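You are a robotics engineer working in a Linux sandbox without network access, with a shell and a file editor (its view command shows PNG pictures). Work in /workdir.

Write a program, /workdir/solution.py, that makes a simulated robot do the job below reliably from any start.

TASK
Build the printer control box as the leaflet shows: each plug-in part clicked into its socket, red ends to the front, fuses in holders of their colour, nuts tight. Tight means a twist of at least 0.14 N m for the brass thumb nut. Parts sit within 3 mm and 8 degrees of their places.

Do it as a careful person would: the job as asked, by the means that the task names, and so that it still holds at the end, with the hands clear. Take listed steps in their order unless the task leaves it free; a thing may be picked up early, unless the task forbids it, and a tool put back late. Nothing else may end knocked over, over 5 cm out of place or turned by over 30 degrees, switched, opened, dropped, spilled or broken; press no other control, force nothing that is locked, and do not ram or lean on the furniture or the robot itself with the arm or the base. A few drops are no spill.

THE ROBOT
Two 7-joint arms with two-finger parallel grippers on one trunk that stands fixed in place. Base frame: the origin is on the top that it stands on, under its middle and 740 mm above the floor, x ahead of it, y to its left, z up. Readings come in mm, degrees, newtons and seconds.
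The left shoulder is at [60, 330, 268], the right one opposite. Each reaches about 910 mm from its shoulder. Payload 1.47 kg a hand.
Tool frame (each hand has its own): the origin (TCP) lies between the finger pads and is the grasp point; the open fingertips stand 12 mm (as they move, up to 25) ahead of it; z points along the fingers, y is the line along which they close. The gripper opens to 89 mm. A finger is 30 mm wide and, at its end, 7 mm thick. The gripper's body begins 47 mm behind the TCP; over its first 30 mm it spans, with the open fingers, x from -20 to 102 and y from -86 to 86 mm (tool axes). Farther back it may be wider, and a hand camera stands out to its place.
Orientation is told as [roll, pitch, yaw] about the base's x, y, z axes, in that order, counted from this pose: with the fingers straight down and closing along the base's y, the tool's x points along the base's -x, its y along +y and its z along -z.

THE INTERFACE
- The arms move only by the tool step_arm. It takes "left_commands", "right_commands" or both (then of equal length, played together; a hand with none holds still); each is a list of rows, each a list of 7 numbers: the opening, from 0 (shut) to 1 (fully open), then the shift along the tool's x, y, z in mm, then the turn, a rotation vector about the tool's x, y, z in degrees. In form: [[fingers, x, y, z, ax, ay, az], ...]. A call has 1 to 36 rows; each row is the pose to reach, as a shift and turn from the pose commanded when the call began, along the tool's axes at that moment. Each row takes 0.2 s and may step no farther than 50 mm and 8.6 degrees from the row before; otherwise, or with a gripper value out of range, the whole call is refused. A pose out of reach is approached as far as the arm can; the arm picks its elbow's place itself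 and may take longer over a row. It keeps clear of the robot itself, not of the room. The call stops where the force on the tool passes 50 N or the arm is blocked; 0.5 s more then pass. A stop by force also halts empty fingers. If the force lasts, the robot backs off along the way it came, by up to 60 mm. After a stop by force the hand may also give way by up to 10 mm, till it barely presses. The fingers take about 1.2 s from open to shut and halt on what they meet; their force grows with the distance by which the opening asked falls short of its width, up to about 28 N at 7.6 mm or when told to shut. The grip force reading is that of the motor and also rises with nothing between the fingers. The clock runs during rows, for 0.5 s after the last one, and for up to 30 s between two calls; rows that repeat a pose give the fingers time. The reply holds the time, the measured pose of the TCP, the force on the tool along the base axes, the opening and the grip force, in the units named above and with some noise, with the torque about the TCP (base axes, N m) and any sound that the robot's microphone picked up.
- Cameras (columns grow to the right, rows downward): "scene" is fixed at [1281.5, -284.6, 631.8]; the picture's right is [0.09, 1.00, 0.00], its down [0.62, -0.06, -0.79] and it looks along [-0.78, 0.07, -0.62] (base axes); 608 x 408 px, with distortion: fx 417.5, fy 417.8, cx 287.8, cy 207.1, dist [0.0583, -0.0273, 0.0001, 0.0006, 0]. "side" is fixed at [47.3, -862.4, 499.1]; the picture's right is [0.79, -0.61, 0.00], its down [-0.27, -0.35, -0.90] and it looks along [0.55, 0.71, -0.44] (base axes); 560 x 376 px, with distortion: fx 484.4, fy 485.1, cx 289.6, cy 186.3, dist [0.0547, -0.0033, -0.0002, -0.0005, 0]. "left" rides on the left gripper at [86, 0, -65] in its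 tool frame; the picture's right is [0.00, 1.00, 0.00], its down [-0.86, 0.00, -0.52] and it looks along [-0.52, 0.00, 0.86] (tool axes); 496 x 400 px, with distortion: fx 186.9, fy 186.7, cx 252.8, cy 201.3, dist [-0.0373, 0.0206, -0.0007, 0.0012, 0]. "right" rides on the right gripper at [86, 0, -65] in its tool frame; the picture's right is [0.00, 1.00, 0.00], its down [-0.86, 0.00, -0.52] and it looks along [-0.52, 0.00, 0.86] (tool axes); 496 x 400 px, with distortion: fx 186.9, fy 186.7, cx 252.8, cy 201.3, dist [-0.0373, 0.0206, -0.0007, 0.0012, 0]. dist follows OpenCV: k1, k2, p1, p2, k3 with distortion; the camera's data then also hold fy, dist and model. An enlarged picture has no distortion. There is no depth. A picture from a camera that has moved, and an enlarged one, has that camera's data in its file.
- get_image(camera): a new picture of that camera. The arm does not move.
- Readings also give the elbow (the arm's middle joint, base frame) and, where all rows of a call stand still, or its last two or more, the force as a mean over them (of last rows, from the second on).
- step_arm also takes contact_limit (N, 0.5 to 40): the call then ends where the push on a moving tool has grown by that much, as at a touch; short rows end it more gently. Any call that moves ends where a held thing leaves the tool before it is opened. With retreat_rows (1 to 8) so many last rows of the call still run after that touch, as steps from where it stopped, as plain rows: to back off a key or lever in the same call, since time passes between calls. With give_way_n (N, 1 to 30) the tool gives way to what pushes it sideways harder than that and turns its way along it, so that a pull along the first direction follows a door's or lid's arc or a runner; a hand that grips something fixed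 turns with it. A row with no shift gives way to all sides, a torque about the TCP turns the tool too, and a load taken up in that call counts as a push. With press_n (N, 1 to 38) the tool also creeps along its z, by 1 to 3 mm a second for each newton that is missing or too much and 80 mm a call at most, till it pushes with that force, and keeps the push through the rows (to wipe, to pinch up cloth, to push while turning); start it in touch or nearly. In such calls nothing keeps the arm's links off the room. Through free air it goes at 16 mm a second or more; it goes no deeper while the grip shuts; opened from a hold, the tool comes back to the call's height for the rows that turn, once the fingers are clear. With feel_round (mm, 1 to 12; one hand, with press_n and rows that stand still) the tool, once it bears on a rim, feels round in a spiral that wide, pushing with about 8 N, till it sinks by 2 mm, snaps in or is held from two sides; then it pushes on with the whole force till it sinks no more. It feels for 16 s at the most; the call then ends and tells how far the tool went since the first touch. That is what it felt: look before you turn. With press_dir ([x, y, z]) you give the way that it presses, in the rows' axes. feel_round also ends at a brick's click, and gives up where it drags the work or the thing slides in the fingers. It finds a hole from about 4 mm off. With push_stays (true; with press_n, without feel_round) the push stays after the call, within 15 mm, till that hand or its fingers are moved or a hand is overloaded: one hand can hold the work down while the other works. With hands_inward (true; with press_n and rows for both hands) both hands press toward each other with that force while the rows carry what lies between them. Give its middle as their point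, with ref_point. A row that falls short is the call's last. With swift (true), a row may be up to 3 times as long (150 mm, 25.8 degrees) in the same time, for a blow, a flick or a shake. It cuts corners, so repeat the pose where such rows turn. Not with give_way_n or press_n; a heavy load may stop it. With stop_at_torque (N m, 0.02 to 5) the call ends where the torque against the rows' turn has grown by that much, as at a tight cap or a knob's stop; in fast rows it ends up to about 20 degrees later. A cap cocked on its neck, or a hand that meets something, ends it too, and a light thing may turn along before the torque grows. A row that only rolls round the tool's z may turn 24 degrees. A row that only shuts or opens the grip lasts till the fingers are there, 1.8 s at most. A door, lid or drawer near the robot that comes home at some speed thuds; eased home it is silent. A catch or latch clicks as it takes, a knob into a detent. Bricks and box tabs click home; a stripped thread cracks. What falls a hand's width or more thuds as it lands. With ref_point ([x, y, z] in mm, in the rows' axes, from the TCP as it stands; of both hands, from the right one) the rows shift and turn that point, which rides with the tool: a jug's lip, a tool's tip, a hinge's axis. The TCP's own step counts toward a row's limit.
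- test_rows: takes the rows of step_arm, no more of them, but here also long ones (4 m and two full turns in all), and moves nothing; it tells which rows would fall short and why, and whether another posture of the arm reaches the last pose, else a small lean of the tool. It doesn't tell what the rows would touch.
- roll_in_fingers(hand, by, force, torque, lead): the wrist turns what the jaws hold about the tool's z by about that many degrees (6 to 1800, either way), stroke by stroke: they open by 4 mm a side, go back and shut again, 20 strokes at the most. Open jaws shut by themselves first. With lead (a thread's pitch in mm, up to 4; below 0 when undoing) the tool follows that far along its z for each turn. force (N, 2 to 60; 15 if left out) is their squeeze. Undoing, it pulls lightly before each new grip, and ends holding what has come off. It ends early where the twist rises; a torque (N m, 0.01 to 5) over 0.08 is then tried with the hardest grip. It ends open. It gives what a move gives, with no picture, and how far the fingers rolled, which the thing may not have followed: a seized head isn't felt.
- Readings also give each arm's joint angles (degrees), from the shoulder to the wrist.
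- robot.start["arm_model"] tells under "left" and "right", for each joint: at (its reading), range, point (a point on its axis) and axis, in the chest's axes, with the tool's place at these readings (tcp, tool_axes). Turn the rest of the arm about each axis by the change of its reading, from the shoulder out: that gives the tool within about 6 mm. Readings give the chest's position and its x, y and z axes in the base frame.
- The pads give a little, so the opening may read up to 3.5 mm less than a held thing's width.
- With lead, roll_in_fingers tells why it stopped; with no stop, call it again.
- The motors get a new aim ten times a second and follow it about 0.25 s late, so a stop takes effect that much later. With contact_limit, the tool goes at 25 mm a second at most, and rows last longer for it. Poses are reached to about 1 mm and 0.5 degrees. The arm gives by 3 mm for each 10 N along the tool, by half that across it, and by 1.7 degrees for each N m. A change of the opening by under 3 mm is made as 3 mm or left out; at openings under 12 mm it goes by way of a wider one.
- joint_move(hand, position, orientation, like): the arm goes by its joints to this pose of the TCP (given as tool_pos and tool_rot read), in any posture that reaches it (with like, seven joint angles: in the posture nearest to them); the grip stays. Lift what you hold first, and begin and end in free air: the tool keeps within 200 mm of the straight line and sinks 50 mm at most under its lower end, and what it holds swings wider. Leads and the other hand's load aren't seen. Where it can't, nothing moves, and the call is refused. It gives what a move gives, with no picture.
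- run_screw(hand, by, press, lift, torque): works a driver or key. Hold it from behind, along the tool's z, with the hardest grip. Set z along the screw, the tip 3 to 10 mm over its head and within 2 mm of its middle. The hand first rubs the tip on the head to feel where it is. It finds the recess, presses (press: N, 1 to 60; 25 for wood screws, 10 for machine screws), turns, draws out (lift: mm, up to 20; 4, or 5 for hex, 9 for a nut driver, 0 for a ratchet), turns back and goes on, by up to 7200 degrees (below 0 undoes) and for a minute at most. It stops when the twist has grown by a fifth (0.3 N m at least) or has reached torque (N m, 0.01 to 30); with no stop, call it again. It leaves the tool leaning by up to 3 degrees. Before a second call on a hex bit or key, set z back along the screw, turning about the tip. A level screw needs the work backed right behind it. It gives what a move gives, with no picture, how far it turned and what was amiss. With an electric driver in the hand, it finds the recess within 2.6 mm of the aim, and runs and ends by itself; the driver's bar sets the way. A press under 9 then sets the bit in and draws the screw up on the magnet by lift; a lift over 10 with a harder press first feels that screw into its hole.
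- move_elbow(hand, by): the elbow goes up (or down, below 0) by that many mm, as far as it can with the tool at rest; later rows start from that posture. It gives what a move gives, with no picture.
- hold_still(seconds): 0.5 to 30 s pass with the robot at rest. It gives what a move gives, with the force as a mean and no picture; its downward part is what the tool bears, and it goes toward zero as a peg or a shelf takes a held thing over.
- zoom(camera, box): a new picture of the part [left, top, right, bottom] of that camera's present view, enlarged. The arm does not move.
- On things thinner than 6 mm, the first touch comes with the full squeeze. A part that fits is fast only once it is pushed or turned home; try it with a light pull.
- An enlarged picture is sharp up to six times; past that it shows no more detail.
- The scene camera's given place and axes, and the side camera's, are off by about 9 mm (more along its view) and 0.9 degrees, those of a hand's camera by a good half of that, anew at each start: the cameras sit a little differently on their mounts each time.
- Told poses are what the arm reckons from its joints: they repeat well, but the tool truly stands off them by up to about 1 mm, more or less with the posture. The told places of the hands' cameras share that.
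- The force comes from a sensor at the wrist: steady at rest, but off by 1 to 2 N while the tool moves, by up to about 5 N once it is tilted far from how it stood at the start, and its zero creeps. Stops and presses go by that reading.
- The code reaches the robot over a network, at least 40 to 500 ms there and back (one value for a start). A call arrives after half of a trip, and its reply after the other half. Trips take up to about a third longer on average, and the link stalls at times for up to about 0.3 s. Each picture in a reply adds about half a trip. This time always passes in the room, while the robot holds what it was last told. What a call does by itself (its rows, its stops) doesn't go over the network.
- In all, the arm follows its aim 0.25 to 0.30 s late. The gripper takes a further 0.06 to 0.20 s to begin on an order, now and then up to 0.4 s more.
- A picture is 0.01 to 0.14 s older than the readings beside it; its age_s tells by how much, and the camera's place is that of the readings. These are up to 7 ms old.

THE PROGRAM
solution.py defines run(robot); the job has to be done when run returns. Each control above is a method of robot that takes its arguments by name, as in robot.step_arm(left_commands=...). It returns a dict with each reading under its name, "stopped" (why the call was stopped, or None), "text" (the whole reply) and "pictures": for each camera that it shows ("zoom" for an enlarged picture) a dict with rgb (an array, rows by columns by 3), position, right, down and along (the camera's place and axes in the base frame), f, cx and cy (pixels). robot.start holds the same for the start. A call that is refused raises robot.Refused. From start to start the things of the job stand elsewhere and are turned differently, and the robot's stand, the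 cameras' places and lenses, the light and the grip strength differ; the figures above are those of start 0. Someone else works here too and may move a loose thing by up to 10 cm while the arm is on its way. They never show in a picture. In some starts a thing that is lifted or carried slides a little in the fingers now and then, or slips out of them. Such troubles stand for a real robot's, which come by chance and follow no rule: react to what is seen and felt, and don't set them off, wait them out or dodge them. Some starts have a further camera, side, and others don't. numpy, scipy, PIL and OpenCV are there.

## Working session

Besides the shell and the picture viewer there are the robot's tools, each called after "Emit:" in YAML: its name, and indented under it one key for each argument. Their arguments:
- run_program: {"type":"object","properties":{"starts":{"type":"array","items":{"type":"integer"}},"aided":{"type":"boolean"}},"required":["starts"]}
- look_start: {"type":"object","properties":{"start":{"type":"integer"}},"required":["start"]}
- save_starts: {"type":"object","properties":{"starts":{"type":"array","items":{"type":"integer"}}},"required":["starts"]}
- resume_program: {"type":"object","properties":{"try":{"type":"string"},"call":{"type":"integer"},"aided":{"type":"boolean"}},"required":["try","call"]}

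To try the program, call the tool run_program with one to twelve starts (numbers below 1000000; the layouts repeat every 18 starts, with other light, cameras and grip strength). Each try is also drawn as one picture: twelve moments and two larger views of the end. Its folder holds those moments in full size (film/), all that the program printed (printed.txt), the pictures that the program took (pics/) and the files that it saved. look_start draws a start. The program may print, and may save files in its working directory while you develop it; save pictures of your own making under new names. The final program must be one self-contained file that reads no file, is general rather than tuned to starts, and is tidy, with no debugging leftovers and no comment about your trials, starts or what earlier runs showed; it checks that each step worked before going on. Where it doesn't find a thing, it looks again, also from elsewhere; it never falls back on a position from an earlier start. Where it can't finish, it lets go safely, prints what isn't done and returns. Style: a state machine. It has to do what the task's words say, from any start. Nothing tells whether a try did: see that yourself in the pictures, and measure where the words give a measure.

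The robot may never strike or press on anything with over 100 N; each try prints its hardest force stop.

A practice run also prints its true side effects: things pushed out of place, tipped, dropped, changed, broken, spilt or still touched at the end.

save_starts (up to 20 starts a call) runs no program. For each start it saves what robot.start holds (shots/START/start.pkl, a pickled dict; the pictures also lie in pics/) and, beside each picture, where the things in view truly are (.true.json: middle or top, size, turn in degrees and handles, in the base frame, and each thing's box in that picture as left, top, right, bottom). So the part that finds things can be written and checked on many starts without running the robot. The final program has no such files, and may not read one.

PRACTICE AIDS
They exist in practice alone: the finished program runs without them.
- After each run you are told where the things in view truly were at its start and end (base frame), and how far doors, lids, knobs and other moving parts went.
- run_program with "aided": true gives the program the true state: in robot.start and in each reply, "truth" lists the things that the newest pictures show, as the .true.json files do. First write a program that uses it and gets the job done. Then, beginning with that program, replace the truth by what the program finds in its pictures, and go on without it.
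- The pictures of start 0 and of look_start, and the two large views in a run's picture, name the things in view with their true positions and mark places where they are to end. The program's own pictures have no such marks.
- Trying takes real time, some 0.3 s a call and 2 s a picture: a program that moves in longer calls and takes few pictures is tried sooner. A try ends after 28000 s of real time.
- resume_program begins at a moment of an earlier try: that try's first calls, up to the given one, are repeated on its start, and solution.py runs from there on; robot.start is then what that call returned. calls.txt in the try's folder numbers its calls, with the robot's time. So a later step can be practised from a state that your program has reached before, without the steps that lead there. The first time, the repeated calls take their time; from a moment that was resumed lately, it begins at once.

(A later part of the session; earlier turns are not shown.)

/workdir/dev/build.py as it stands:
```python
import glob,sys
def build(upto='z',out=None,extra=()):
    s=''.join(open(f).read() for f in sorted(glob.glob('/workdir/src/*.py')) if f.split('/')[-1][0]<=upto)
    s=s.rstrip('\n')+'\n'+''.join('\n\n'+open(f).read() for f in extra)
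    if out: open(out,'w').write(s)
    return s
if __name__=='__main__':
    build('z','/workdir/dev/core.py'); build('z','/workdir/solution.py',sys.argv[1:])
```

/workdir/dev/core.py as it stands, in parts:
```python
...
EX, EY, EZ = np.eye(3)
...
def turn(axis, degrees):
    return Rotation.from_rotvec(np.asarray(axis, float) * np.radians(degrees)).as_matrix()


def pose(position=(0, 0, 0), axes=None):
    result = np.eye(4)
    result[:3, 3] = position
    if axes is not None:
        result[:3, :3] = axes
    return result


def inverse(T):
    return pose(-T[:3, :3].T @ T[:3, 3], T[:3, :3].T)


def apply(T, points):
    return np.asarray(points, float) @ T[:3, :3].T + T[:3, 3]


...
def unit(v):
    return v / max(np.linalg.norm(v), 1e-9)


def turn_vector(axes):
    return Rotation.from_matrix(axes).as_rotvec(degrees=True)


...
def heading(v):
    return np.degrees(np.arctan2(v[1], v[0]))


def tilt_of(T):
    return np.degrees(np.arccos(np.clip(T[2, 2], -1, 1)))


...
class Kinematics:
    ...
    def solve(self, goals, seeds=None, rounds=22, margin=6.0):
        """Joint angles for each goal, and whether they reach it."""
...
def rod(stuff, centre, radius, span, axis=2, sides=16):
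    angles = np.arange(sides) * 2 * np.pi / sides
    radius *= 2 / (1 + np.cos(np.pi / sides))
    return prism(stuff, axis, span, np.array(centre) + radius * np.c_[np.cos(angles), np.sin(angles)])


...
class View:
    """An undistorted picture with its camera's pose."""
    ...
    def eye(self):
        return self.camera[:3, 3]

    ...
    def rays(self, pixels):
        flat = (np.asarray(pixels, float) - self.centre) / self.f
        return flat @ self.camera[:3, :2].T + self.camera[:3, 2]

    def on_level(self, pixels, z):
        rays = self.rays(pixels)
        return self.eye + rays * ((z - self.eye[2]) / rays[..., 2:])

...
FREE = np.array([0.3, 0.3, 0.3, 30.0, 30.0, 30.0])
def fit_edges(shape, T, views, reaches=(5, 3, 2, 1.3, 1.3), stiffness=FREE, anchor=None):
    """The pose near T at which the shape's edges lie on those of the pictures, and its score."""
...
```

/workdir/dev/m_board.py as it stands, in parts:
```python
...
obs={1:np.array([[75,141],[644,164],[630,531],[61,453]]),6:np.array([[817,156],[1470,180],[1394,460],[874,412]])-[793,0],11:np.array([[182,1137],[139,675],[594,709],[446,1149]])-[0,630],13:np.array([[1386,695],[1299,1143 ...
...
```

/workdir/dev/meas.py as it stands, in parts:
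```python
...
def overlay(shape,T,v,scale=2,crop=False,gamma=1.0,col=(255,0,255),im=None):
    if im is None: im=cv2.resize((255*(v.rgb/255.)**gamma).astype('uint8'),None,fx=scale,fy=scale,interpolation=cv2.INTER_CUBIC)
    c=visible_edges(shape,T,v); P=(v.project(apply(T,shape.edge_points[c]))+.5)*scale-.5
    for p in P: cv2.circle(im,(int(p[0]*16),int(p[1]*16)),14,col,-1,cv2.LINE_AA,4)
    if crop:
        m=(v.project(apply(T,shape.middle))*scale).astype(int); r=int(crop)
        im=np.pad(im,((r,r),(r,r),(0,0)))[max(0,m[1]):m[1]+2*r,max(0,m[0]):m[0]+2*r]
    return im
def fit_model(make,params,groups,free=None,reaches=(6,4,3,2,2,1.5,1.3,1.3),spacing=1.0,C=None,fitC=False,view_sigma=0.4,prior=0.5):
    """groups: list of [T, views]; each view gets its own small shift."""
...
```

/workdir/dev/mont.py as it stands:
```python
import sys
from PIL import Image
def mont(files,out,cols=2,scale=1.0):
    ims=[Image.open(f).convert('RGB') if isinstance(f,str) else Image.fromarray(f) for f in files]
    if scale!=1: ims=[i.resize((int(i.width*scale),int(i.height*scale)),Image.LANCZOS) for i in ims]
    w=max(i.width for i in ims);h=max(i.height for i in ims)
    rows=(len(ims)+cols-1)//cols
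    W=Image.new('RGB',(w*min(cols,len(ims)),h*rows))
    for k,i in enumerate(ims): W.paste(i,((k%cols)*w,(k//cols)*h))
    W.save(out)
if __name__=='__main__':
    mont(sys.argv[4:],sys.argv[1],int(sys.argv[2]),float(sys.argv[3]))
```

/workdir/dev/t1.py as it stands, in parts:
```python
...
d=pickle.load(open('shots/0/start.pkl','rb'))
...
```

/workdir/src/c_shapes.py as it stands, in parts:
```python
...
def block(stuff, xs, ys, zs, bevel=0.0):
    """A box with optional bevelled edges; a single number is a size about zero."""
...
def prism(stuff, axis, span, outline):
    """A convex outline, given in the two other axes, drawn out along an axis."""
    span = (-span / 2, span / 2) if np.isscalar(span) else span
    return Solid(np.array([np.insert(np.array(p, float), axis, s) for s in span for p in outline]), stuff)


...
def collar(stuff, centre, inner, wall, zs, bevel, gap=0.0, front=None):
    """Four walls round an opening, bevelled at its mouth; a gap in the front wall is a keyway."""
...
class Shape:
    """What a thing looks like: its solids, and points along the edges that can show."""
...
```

View /workdir/pics/a.png

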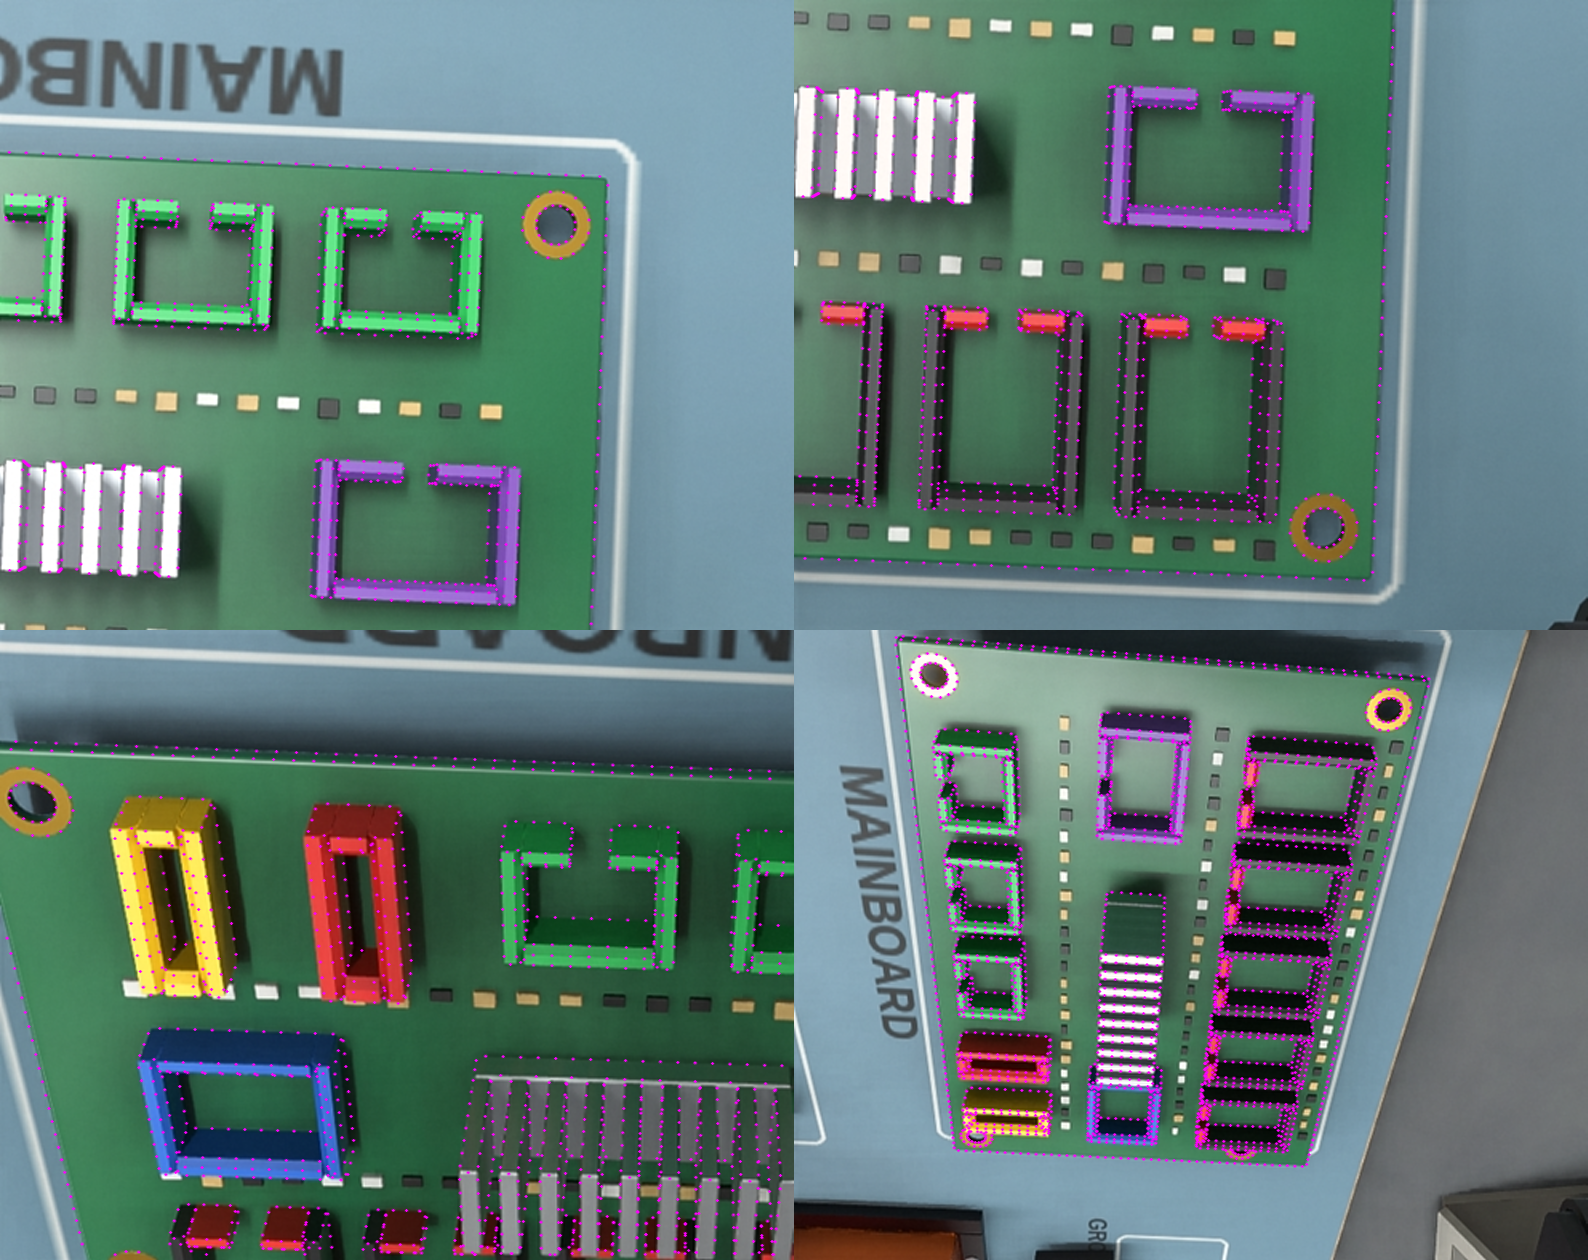

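```bash
cd /workdir/dev && sed -i 's/^P=dict(w=136.*/P=dict(w=136,d=92,wall=2.1,bev=.85,dy=27,dp=23,da=13.6,db=18.6,dh=6,dg=4,rx=44,ry=-3,ra=16.6,rb=12.6,rh=6,wx=-46,wy=-3,wa=18.6,wb=11.6,wh=6,wg=4,tx=-19,tp=24,ty=-33,ta=13.6,tb=9.6,th=6,tg=4,f1=29,f2=48,fy=-31,fa=3.6,fb=15.6,fh=7,hy=-3,hd=12,hh=20,hp=4.25,ht=2,hb=3,ring=4,hole=2.35)/' m_board.py && python3 m_board.py | sed -n 4,6p
cat > m_box.py <<'EOF'
from meas import *
from scipy.optimize import least_squares
L=pickle.load(open('/workdir/runs/004_start0/log1.pkl','rb')); C=pickle.load(open('C0.pkl','rb'))
V=[View(d,C) for d in L[14:18]]
O=[(0,0),(744,0),(0,591),(744,591)]
def tri(obs):
    A=np.zeros((3,3));b=np.zeros(3)
    for i,p in obs.items():
        r=unit(V[i].rays((np.array(p)-O[i])/1.5)); M=np.eye(3)-np.outer(r,r); A+=M;b+=M@V[i].eye
    return np.linalg.solve(A,b)
pts={'studA':{0:(27,167),1:(750,311),2:(235,1172)},'studB':{0:(590,451),1:(1300,495),2:(502,811),3:(1078,727)},
'pad+':{0:(263,305),1:(1006,296),2:(341,951),3:(1124,951)},'pad-':{0:(379,310),1:(1124,300),2:(345,864),3:(1070,867)},'pad3':{0:(135,419),1:(897,378),2:(441,1029),3:(1271,990)},
'pin--':{0:(508,198),1:(1270,222),2:(209,761),3:(893,830)},'pin+-':{0:(143,182),1:(853,208),2:(238,1037),3:(1082,1075)},'pin++':{0:(132,383),1:(888,368),2:(410,1043),3:(1244,1014)},
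'wall--':{0:(626,137),1:(1403,243),2:(114,719),3:(761,823)},'wall-+':{0:(610,508),2:(579,738),3:(1126,592)},'wall++':{1:(803,482),2:(477,1151),3:(1357,1099)},'wall+-':{0:(17,111),2:(191,1146)},
'notch--':{0:(600,258),2:(271,694)},'notch-+':{0:(599,308),2:(333,696)},'notch+-':{0:(33,310),2:(347,1113),3:(1221,1111)},'notch++':{0:(31,360),2:(385,1114),3:(1256,1097)},
'long--':{0:(585,155),1:(1358,181)},'long+-':{0:(72,134),1:(760,160)},'frame--':{0:(598,140),1:(1393,137),2:(121,617),3:(773,750)},'frame-+':{0:(585,496),2:(581,637)},'frame++':{0:(41,473),3:(1349,1024),2:(487,1074)},
'screw--':{0:(551,148),1:(1327,149)},'screw+-':{0:(106,129),1:(798,129)},'screw++':{0:(90,467),3:(1327,995)},'screw-+':{0:(537,486),3:(1153,624)},
'nut1':{1:(982,511),2:(655,995),3:(1466,852)},'nut2':{1:(842,508),2:(615,1089)}}
P={k:tri(o) for k,o in pts.items()}
c=(P['pad+']+P['pad-'])/2; T=pose([c[0],c[1],12.6],turn(EZ,-2.46)); print(T[:3,3])
for k,p in P.items(): print(k,apply(inverse(T),p).round(1),end='; ')
print(apply(inverse(T),[332.82,-96.69,20.67]))
EOF
python3 m_box.py
```

```text
score [0.58, 0.62, 0.7, 0.65, 0.65, 0.67, 0.58, 0.64, 0.64, 0.61, 0.62, 0.66, 0.66, 0.62]
wall=2.10, bev=0.81, dy=27.07, dp=23.02, da=13.64, db=18.57, dh=5.98, dg=4.03, rx=44.04, ry=-2.96, ra=16.62, rb=12.59, rh=5.99, wx=-46.06, wy=-2.97, wa=18.63, wb=11.61, wh=5.99, wg=4.04, tx=-19.03, tp=24.03, ty=-33.01, ta=13.62, tb=9.60, th=6.00, tg=4.07, f1=28.89, f2=47.86, fy=-31.01, fa=4.23, fb=16.04, fh=6.58, hy=-3.00, hd=11.78, hh=19.90, hp=4.25, ht=1.90, hb=3.40, ring=4.03, hole=2.35
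[ 6.77 -3.66  4.24] [0.37 0.61 0.04] [332.82 -96.69  20.67] [ 0.1   0.02 -2.46]
[ 532.86 -210.43   12.6 ]
studA [ 78.9 -35.9  61. ]; studB [-78.8  35.8  59.9]; pad+ [20.2 -0.   7.1]; pad- [-20.2   0.    7. ]; pad3 [62.4 41.2  7.5]; pin-- [-62.1 -39.8  15.1]; pin+- [ 61.9 -39.5  14.9]; pin++ [62.1 28.4 14.9]; wall-- [-90.1 -54.7  45.1]; wall-+ [-92.3  56.3  42.4]; wall++ [88.6 54.9 45.7]; wall+- [ 89.1 -54.5  46.7]; notch-- [-89.5 -19.8  27.9]; notch-+ [-89.8  -4.   28.1]; notch+- [89.5  4.9 30. ]; notch++ [88.9 20.1 30.3]; long-- [-86.7 -55.1  14.2]; long+- [ 86.  -54.6  14.9]; frame-- [-97.1 -63.2   0.8]; frame-+ [-96.7  63.8  -1.7]; frame++ [94.1 62.8  6.3]; screw-- [-78.3 -59.3   3.4]; screw+- [ 78.2 -59.    3.9]; screw++ [78.2 59.1  4.2]; screw-+ [-78.   59.    4.7]; nut1 [ 35.2 120.1  10.3]; nut2 [ 96.  120.7  10. ]; [-204.73  105.05    8.07]
```

```bash
cd /workdir/dev && cat > m_box2.py <<'EOF'
from meas import *
L=pickle.load(open('/workdir/runs/004_start0/log1.pkl','rb')); C=pickle.load(open('C0.pkl','rb'))
V=[View(d,C) for d in L[14:18]]
def make(X,Y,t,fl,H,h,ny,nw,nz,nb,sx,sy,pr,ph,sr,sh,br,bh,pinr,pinh,FX,FY,fh,t2,sch):
    S=[block('orange',2*X-2*t,2*Y-2*t2,(0,fl)),block('black',2*FX,2*FY,(-.01,fl-.5))]
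    for s in (-1,1):
        xs=sorted((s*X,s*(X-t))); c=s*ny
        S+=[block('black',2*FX,sorted((s*Y,s*FY)),(0,fh)),block('black',sorted((s*X,s*FX)),2*Y,(0,fh))]
        S+=[block('orange',2*X-2*t,sorted((s*Y,s*(Y-t2))),(0,h)),block('orange',xs,(c-nw,c+nw),(0,nz))]
        for u in (-1,1):
            S.append(prism('orange',0,xs,[(u*Y,0),(u*Y,H),(c+u*(nw+nb),H),(c+u*nw,H-nb),(c+u*nw,0)]))
            S.append(rod('metal',(s*78,u*59),2.2,(0,sch)))
        S+=[rod('orange',(s*sx,-s*sy),pr,(fl,ph)),rod('metal',(s*sx,-s*sy),sr,(ph,sh))]
    H4=[(62,-40),(-62,-40),(-62,40),(62,28)]
    S+=[rod('orange',c,br,(fl,bh)) for c in H4+[(20,0),(-20,0),(62,41)]]+[rod('orange',c,pinr,(bh,pinh)) for c in H4]
    return S
P=dict(X=90,Y=55,t=3,fl=3,H=45,h=14,ny=12,nw=8,nz=29,nb=2,sx=79,sy=36,pr=7,ph=45,sr=2.5,sh=60,br=4.5,bh=7.5,pinr=1.8,pinh=13,FX=96,FY=62,fh=4,t2=3,sch=4.5)
g=[[pose([532.86,-210.43,12.6],turn(EZ,-2.46)),V,FREE*[1,1,1e9,1,1,1]]]
P,C,S=fit_model(make,P,g,C=C,reaches=(3,3,2,2,1.5,1.3,1.2,1.2),spacing=2)
print(g[0][0][:3,3],turn_vector(g[0][0][:3,:3]))
mont([overlay(S,g[0][0],V[i],1.6) for i in range(4)],'/workdir/pics/a.png',2)
EOF
python3 m_box2.py
```

```text
score [0.77, 0.77, 0.78, 0.67]
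X=90.09, Y=54.97, t=3.05, fl=3.99, H=45.73, h=15.48, ny=12.01, nw=8.09, nz=27.69, nb=1.95, sx=79.08, sy=36.01, pr=7.05, ph=45.70, sr=1.52, sh=60.80, br=4.46, bh=9.86, pinr=1.88, pinh=15.67, FX=97.59, FY=62.61, fh=3.48, t2=2.88, sch=4.44
[ 532.77 -210.57   12.6 ] [ 0.03  0.03 -2.46]
```

View /workdir/pics/a.png

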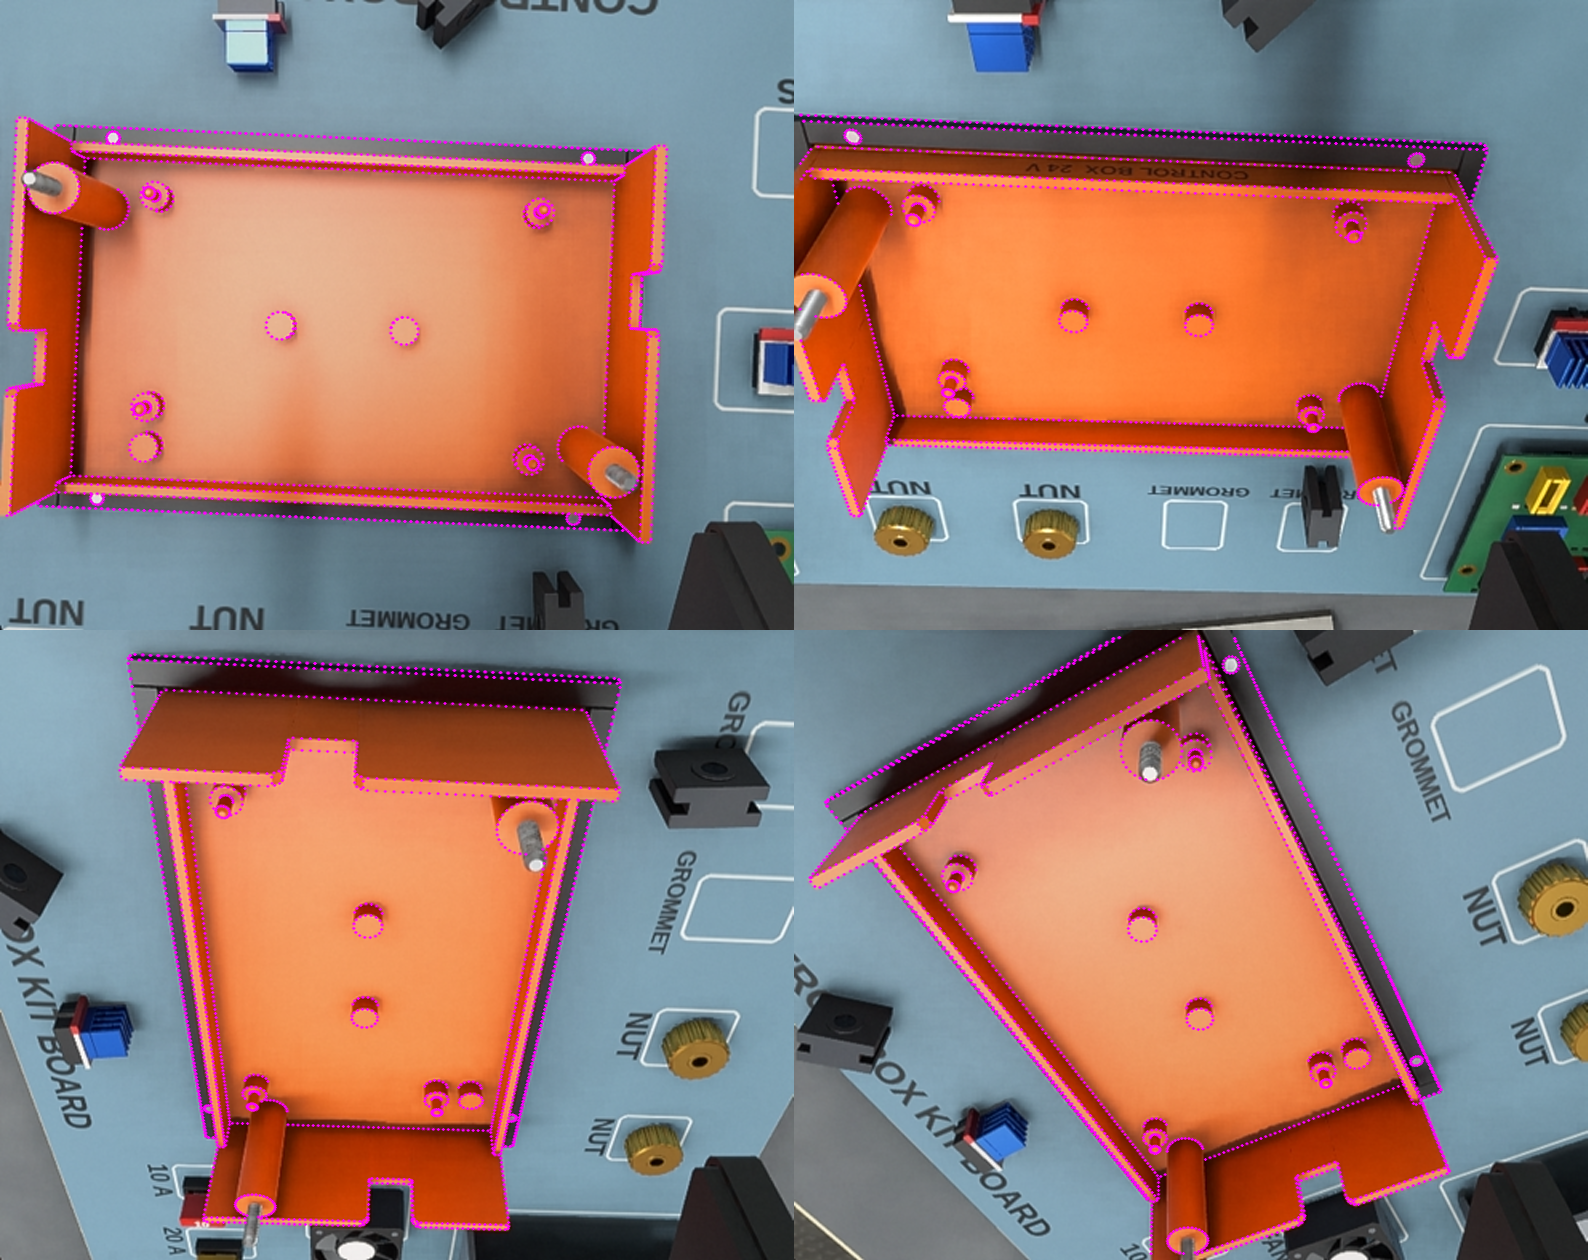

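```bash
cd /workdir/dev && cat > m_parts.py <<'EOF'
from meas import *
L=pickle.load(open('/workdir/runs/005_start0/log1.pkl','rb')); C=pickle.load(open('C0.pkl','rb'))
def VV(tag): return [View(d,C) for d in L if d['tag']==tag]
def init(make,P,views,centre,Rs,jit=0):
    S=Shape(make(**P),1.0); best=None; rng=np.random.default_rng(0)
    for R in Rs:
      for k in range(1+jit):
        T=pose(np.array(centre)+[.5,-.3,.3]-R@S.middle+(k>0)*rng.normal(0,.7,3),R); T,s=fit_edges(S,T,views,(8,6,4,3,2,1.5,1.3))
        if best is None or s>best[1]: best=T,s
    return [best[0],views]
out=[]
def go(name,make,P,g,show,free=None,crop=190,gamma=.7,scale=1.7,**k):
    print(name); P,_,S=fit_model(make,P,g,C=C,free=free,**k)
    for x in g: print(apply(x[0],S.middle),tilt_of(x[0]),apply(x[0],S.hull)[:,2].min())
    for gi,vi in show: out.append(overlay(S,g[gi][0],g[gi][1][vi],scale,crop,gamma))
def driver(a,b,h,kw,ky,kz,pa,y0,y1,y2,pt,rt,sa,sb,H,ft,bh,sy):
    S=[block('black',a,b,(0,h),.3),block('black',kw,(ky,-b/2),(0,kz)),block('white',pa,(y1,y2),(h,h+pt)),block('red',pa,(y0,y1),(h,h+rt)),block('blue',sa,(sy-sb/2,sy+sb/2),(h+pt,bh))]
    return S+[block('blue',(x-ft/2,x+ft/2),(sy-sb/2,sy+sb/2),(bh,H)) for x in np.linspace(-1,1,5)*(sa-ft)/2]
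P=dict(a=13,b=18,h=7,kw=2.6,ky=-10.8,kz=6,pa=15,y0=-11,y1=-7,y2=10.5,pt=1.6,rt=2.8,sa=13,sb=13,H=22,ft=1.2,bh=11.5,sy=0)
side=lambda y:[turn(EZ,y+d)@turn(EY,s) for d in (0,180) for s in (95,-95)]
g=[init(driver,P,VV('drv_up')[:4]+VV('drv_up')[5:],[390,-199,23],[turn(EZ,-2.4)]),init(driver,P,VV('drv_side'),[262,-249,19],side(11)),init(driver,P,VV('drv2')[:3],[562,-306,19],side(90))]
go('driver',driver,P,g,[(0,2),(1,1),(1,4)])
def term(a,b,h,A,B,H,bv,sx,sr):
    return [block('green',a,b,(0,h+.5),.3),block('green',A,B,(h,H),bv)]+[rod('metal',(s*sx,0),sr,(H-1,H+.2)) for s in (-1,1)]
P=dict(a=13,b=9,h=7,A=15,B=11,H=21,bv=.8,sx=3.7,sr=2.2)
lie=lambda y,t:[turn(EZ,y+d)@turn(EX,s) for d in (0,180) for s in (t,-t)]
g=[init(term,P,VV('term'),[353,-320,18],lie(-44,92)),init(term,P,VV('drv_up')[1:4],[360,-201,18],lie(61,92))]
go('term',term,P,g,[(0,1),(0,5)])
def grom(T,W,H,g,cw,cz,bv,br,bz,bt):
    S=[block('black',g,cw,(cz,H)),rod('black',(0,bz),br,bt,0)]
    return S+[prism('black',1,W,[(s*x,z) for x,z in [(g/2,H),(T/2,H),(T/2,0),(g/2+bv,0),(g/2,bv)]]) for s in (-1,1)]
P=dict(T=10.6,W=24,H=22,g=3.6,cw=15.6,cz=4,bv=1.5,br=5.5,bz=13,bt=11.6)
g=[init(grom,P,VV('grom')[:3],[496,-316,23],[turn(EZ,134)],3)]
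go('grom',grom,P,g,[(0,1),(0,2)],gamma=.45)
def wifi(a,b,h,px,A,B,t,x0,x1,cb,H,bv):
    return [block('black',a,b,(0,h),.3),block('purple',(px-A/2,px+A/2),B,(h,h+t)),block('metal',(x0,x1),cb,(h+t-.5,H),bv)]
P=dict(a=18,b=11,h=7,px=0,A=25,B=16,t=1.6,x0=-4,x1=11,cb=12,H=17.6,bv=.5)
g=[init(wifi,P,VV('wifi'),[748,-332,21],[turn(EZ,45),turn(EZ,225)],3)]
go('wifi',wifi,P,g,[(0,0),(0,1),(0,4)]); print(heading(g[0][0][:3,0]))
def fuse(t,W,h,H,bv,a,b,w,hh,hb,ox,oy):
    return [block('red',t,W,(h,H),bv)]+collar('black',(ox,oy),(a,b),w,(0,hh),hb)
P=dict(t=5,W=19,h=7,H=20,bv=.7,a=4.6,b=16.6,w=2.5,hh=5,hb=.5,ox=0,oy=0)
g=[init(fuse,P,VV('fuse'),[665,-281,22],[turn(EZ,-2.4)],3)]
go('fuse',fuse,P,g,[(0,2),(0,4)],gamma=.5)
def fan(W,H,c,r,R,d,dr):
    w=W/2
    return [prism('black',2,(0,H),[(sx*x,sy*y) for sx in(-1,1) for sy in(-1,1) for x,y in((w,w-c),(w-c,w))]),rod('white',(0,0),r,(H-1,H+.1),sides=24),rod('dark',(0,0),R,(H-1,H+.05),sides=32)]+[rod('metal',(x*d,y*d),dr,(H-1,H+.05)) for x in(-1,1) for y in(-1,1)]
P=dict(W=40,H=20,c=2,r=8,R=18.5,d=16,dr=1.4)
V=VV('fan'); c=V[0].on_level(np.array([206,324])/1.15,32.3); print(c)
g=[init(fan,P,V,c-[0,0,10],[turn(EZ,a) for a in(-5,-2,1)],2)]
go('fan',fan,P,g,[(0,4)],scale=1.1)
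def guard(W,H,t,gt):
    return collar('yellow',(0,0),(W-2*t,W-2*t),t,(H,0),.8)
P=dict(W=46,H=10,t=2.6,gt=1.5)
V=VV('guard'); c=V[0].on_level(np.array([212,1236-906])/1.15,22.3); print(c,V[1].on_level(np.array([735-570,1219-906])/1.15,22.3))
g=[init(guard,P,V,c-[0,0,5],[turn(EZ,a) for a in range(0,90,5)],1)]
go('guard',guard,P,g,[(0,0)],scale=1.1)
def lid(X,Y,H,t,sx,sy,st,fi,fw,fh,fb,fx,fy,hr,R):
    S=[block('grey',X,Y,(H-t,H))]+[block('grey',sx,sorted((s*sy,s*(sy-st))),(0,H-t)) for s in (-1,1)]+collar('grey',(fx,fy),(fi,fi),fw,(H,H+fh),fb)
    return S+[rod('black',(s*79,-s*36),hr,(H-1,H+.05)) for s in (-1,1)]+[rod('black',(fx,fy),R,(H-1,H+.05),sides=24)]
P=dict(X=180,Y=110,H=33,t=3,sx=173,sy=55,st=3,fi=40.8,fw=3,fh=10,fb=1.2,fx=0,fy=0,hr=3.5,R=17)
g=[init(lid,P,VV('lid'),[782,-116,33],[turn(EZ,-2.4)],1)]
go('lid',lid,P,g,[],spacing=2,reaches=(6,6,4,4,3,2,1.5,1.3))
mont(out,'/workdir/pics/a.png',5)
P2,_,S=fit_model(lid,P,g,C=C,spacing=2,reaches=(6,6,4,4,3,2,1.5,1.3))
mont([overlay(S,g[0][0],g[0][1][i],1.6) for i in (0,3)],'/workdir/pics/b.png',2)
EOF
python3 m_parts.py
```

```text
driver
score [0.53, 0.69, 0.61, 0.64, 0.59, 0.57, 0.46, 0.66, 0.63, 0.48, 0.65, 0.59, 0.52]
a=13.44, b=18.24, h=6.47, kw=2.17, ky=-11.06, kz=6.38, pa=15.21, y0=-10.92, y1=-6.86, y2=10.44, pt=1.60, rt=2.12, sa=12.89, sb=12.81, H=21.28, ft=1.19, bh=11.19, sy=0.17
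[ 390.34 -199.69   23.43] 0.2527697148564486 12.760534180708168
[ 262.97 -248.42   19.09] 94.092535224319 11.651768782576802
[ 562.21 -306.45   19.19] 94.31600473389915 11.74049577897618
term
score [0.57, 0.58, 0.61, 0.61, 0.61, 0.62, 0.52, 0.59, 0.57, 0.51]
a=13.15, b=9.51, h=6.33, A=15.09, B=12.07, H=20.43, bv=0.82, sx=3.86, sr=1.38
[ 352.81 -320.61   18.37] 91.97376915790484 12.01284803519317
[ 360.39 -201.69   18.37] 91.99568102275555 12.013165864983357
grom
score [0.67, 0.7, 0.66]
T=12.06, W=23.50, H=21.84, g=3.73, cw=15.36, cz=5.49, bv=1.26, br=5.22, bz=13.29, bt=12.09
[ 496.   -316.13   22.69] 0.08472464052060559 11.748321544489523
wifi
score [0.57, 0.54, 0.54, 0.53, 0.56]
a=18.30, b=11.28, h=6.32, px=0.10, A=24.31, B=16.03, t=1.27, x0=-4.15, x1=10.96, cb=13.21, H=16.20, bv=0.08
[ 747.55 -332.32   20.24] 1.3107948568164294 11.93106151827588
46.10891161345918
fuse
score [0.6, 0.65, 0.73, 0.73, 0.67]
t=5.47, W=19.05, h=6.62, H=19.98, bv=0.83, a=3.96, b=15.38, w=3.04, hh=5.46, hb=0.71, ox=-0.02, oy=0.01
[ 664.56 -281.61   21.63] 0.06824003212045701 11.626467280025555
[ 687.   -217.45   32.3 ]
fan
score [0.62, 0.62, 0.66, 0.66, 0.69]
W=39.94, H=19.83, c=1.91, r=7.66, R=18.40, d=16.03, dr=1.35
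[ 687.54 -217.53   21.76] 0.1663440285972175 11.727394181142284
[ 835.84 -329.38   22.3 ] [ 833.36 -332.33   22.3 ]
guard
score [0.68, 0.67, 0.67]
W=47.12, H=8.76, t=3.27, gt=1.50
[ 837.72 -330.24   15.97] 0.047706460415312506 11.566041144356701
lid
score [0.67, 0.73, 0.75, 0.69]
X=180.87, Y=109.68, H=55.79, t=-0.03, sx=170.77, sy=54.82, st=-0.04, fi=43.80, fw=-0.39, fh=8.87, fb=-0.40, fx=-1.01, fy=-1.34, hr=3.46, R=16.85
[ 781.48 -116.87   21.43] 0.15080799051779142 -11.359334688140237
score [0.53, 0.49, 0.51, 0.45]
X=172.84, Y=121.75, H=8.72, t=-0.08, sx=168.50, sy=59.11, st=11.92, fi=44.58, fw=0.00, fh=21.17, fb=0.00, fx=11.11, fy=-0.73, hr=0.19, R=12.36
```

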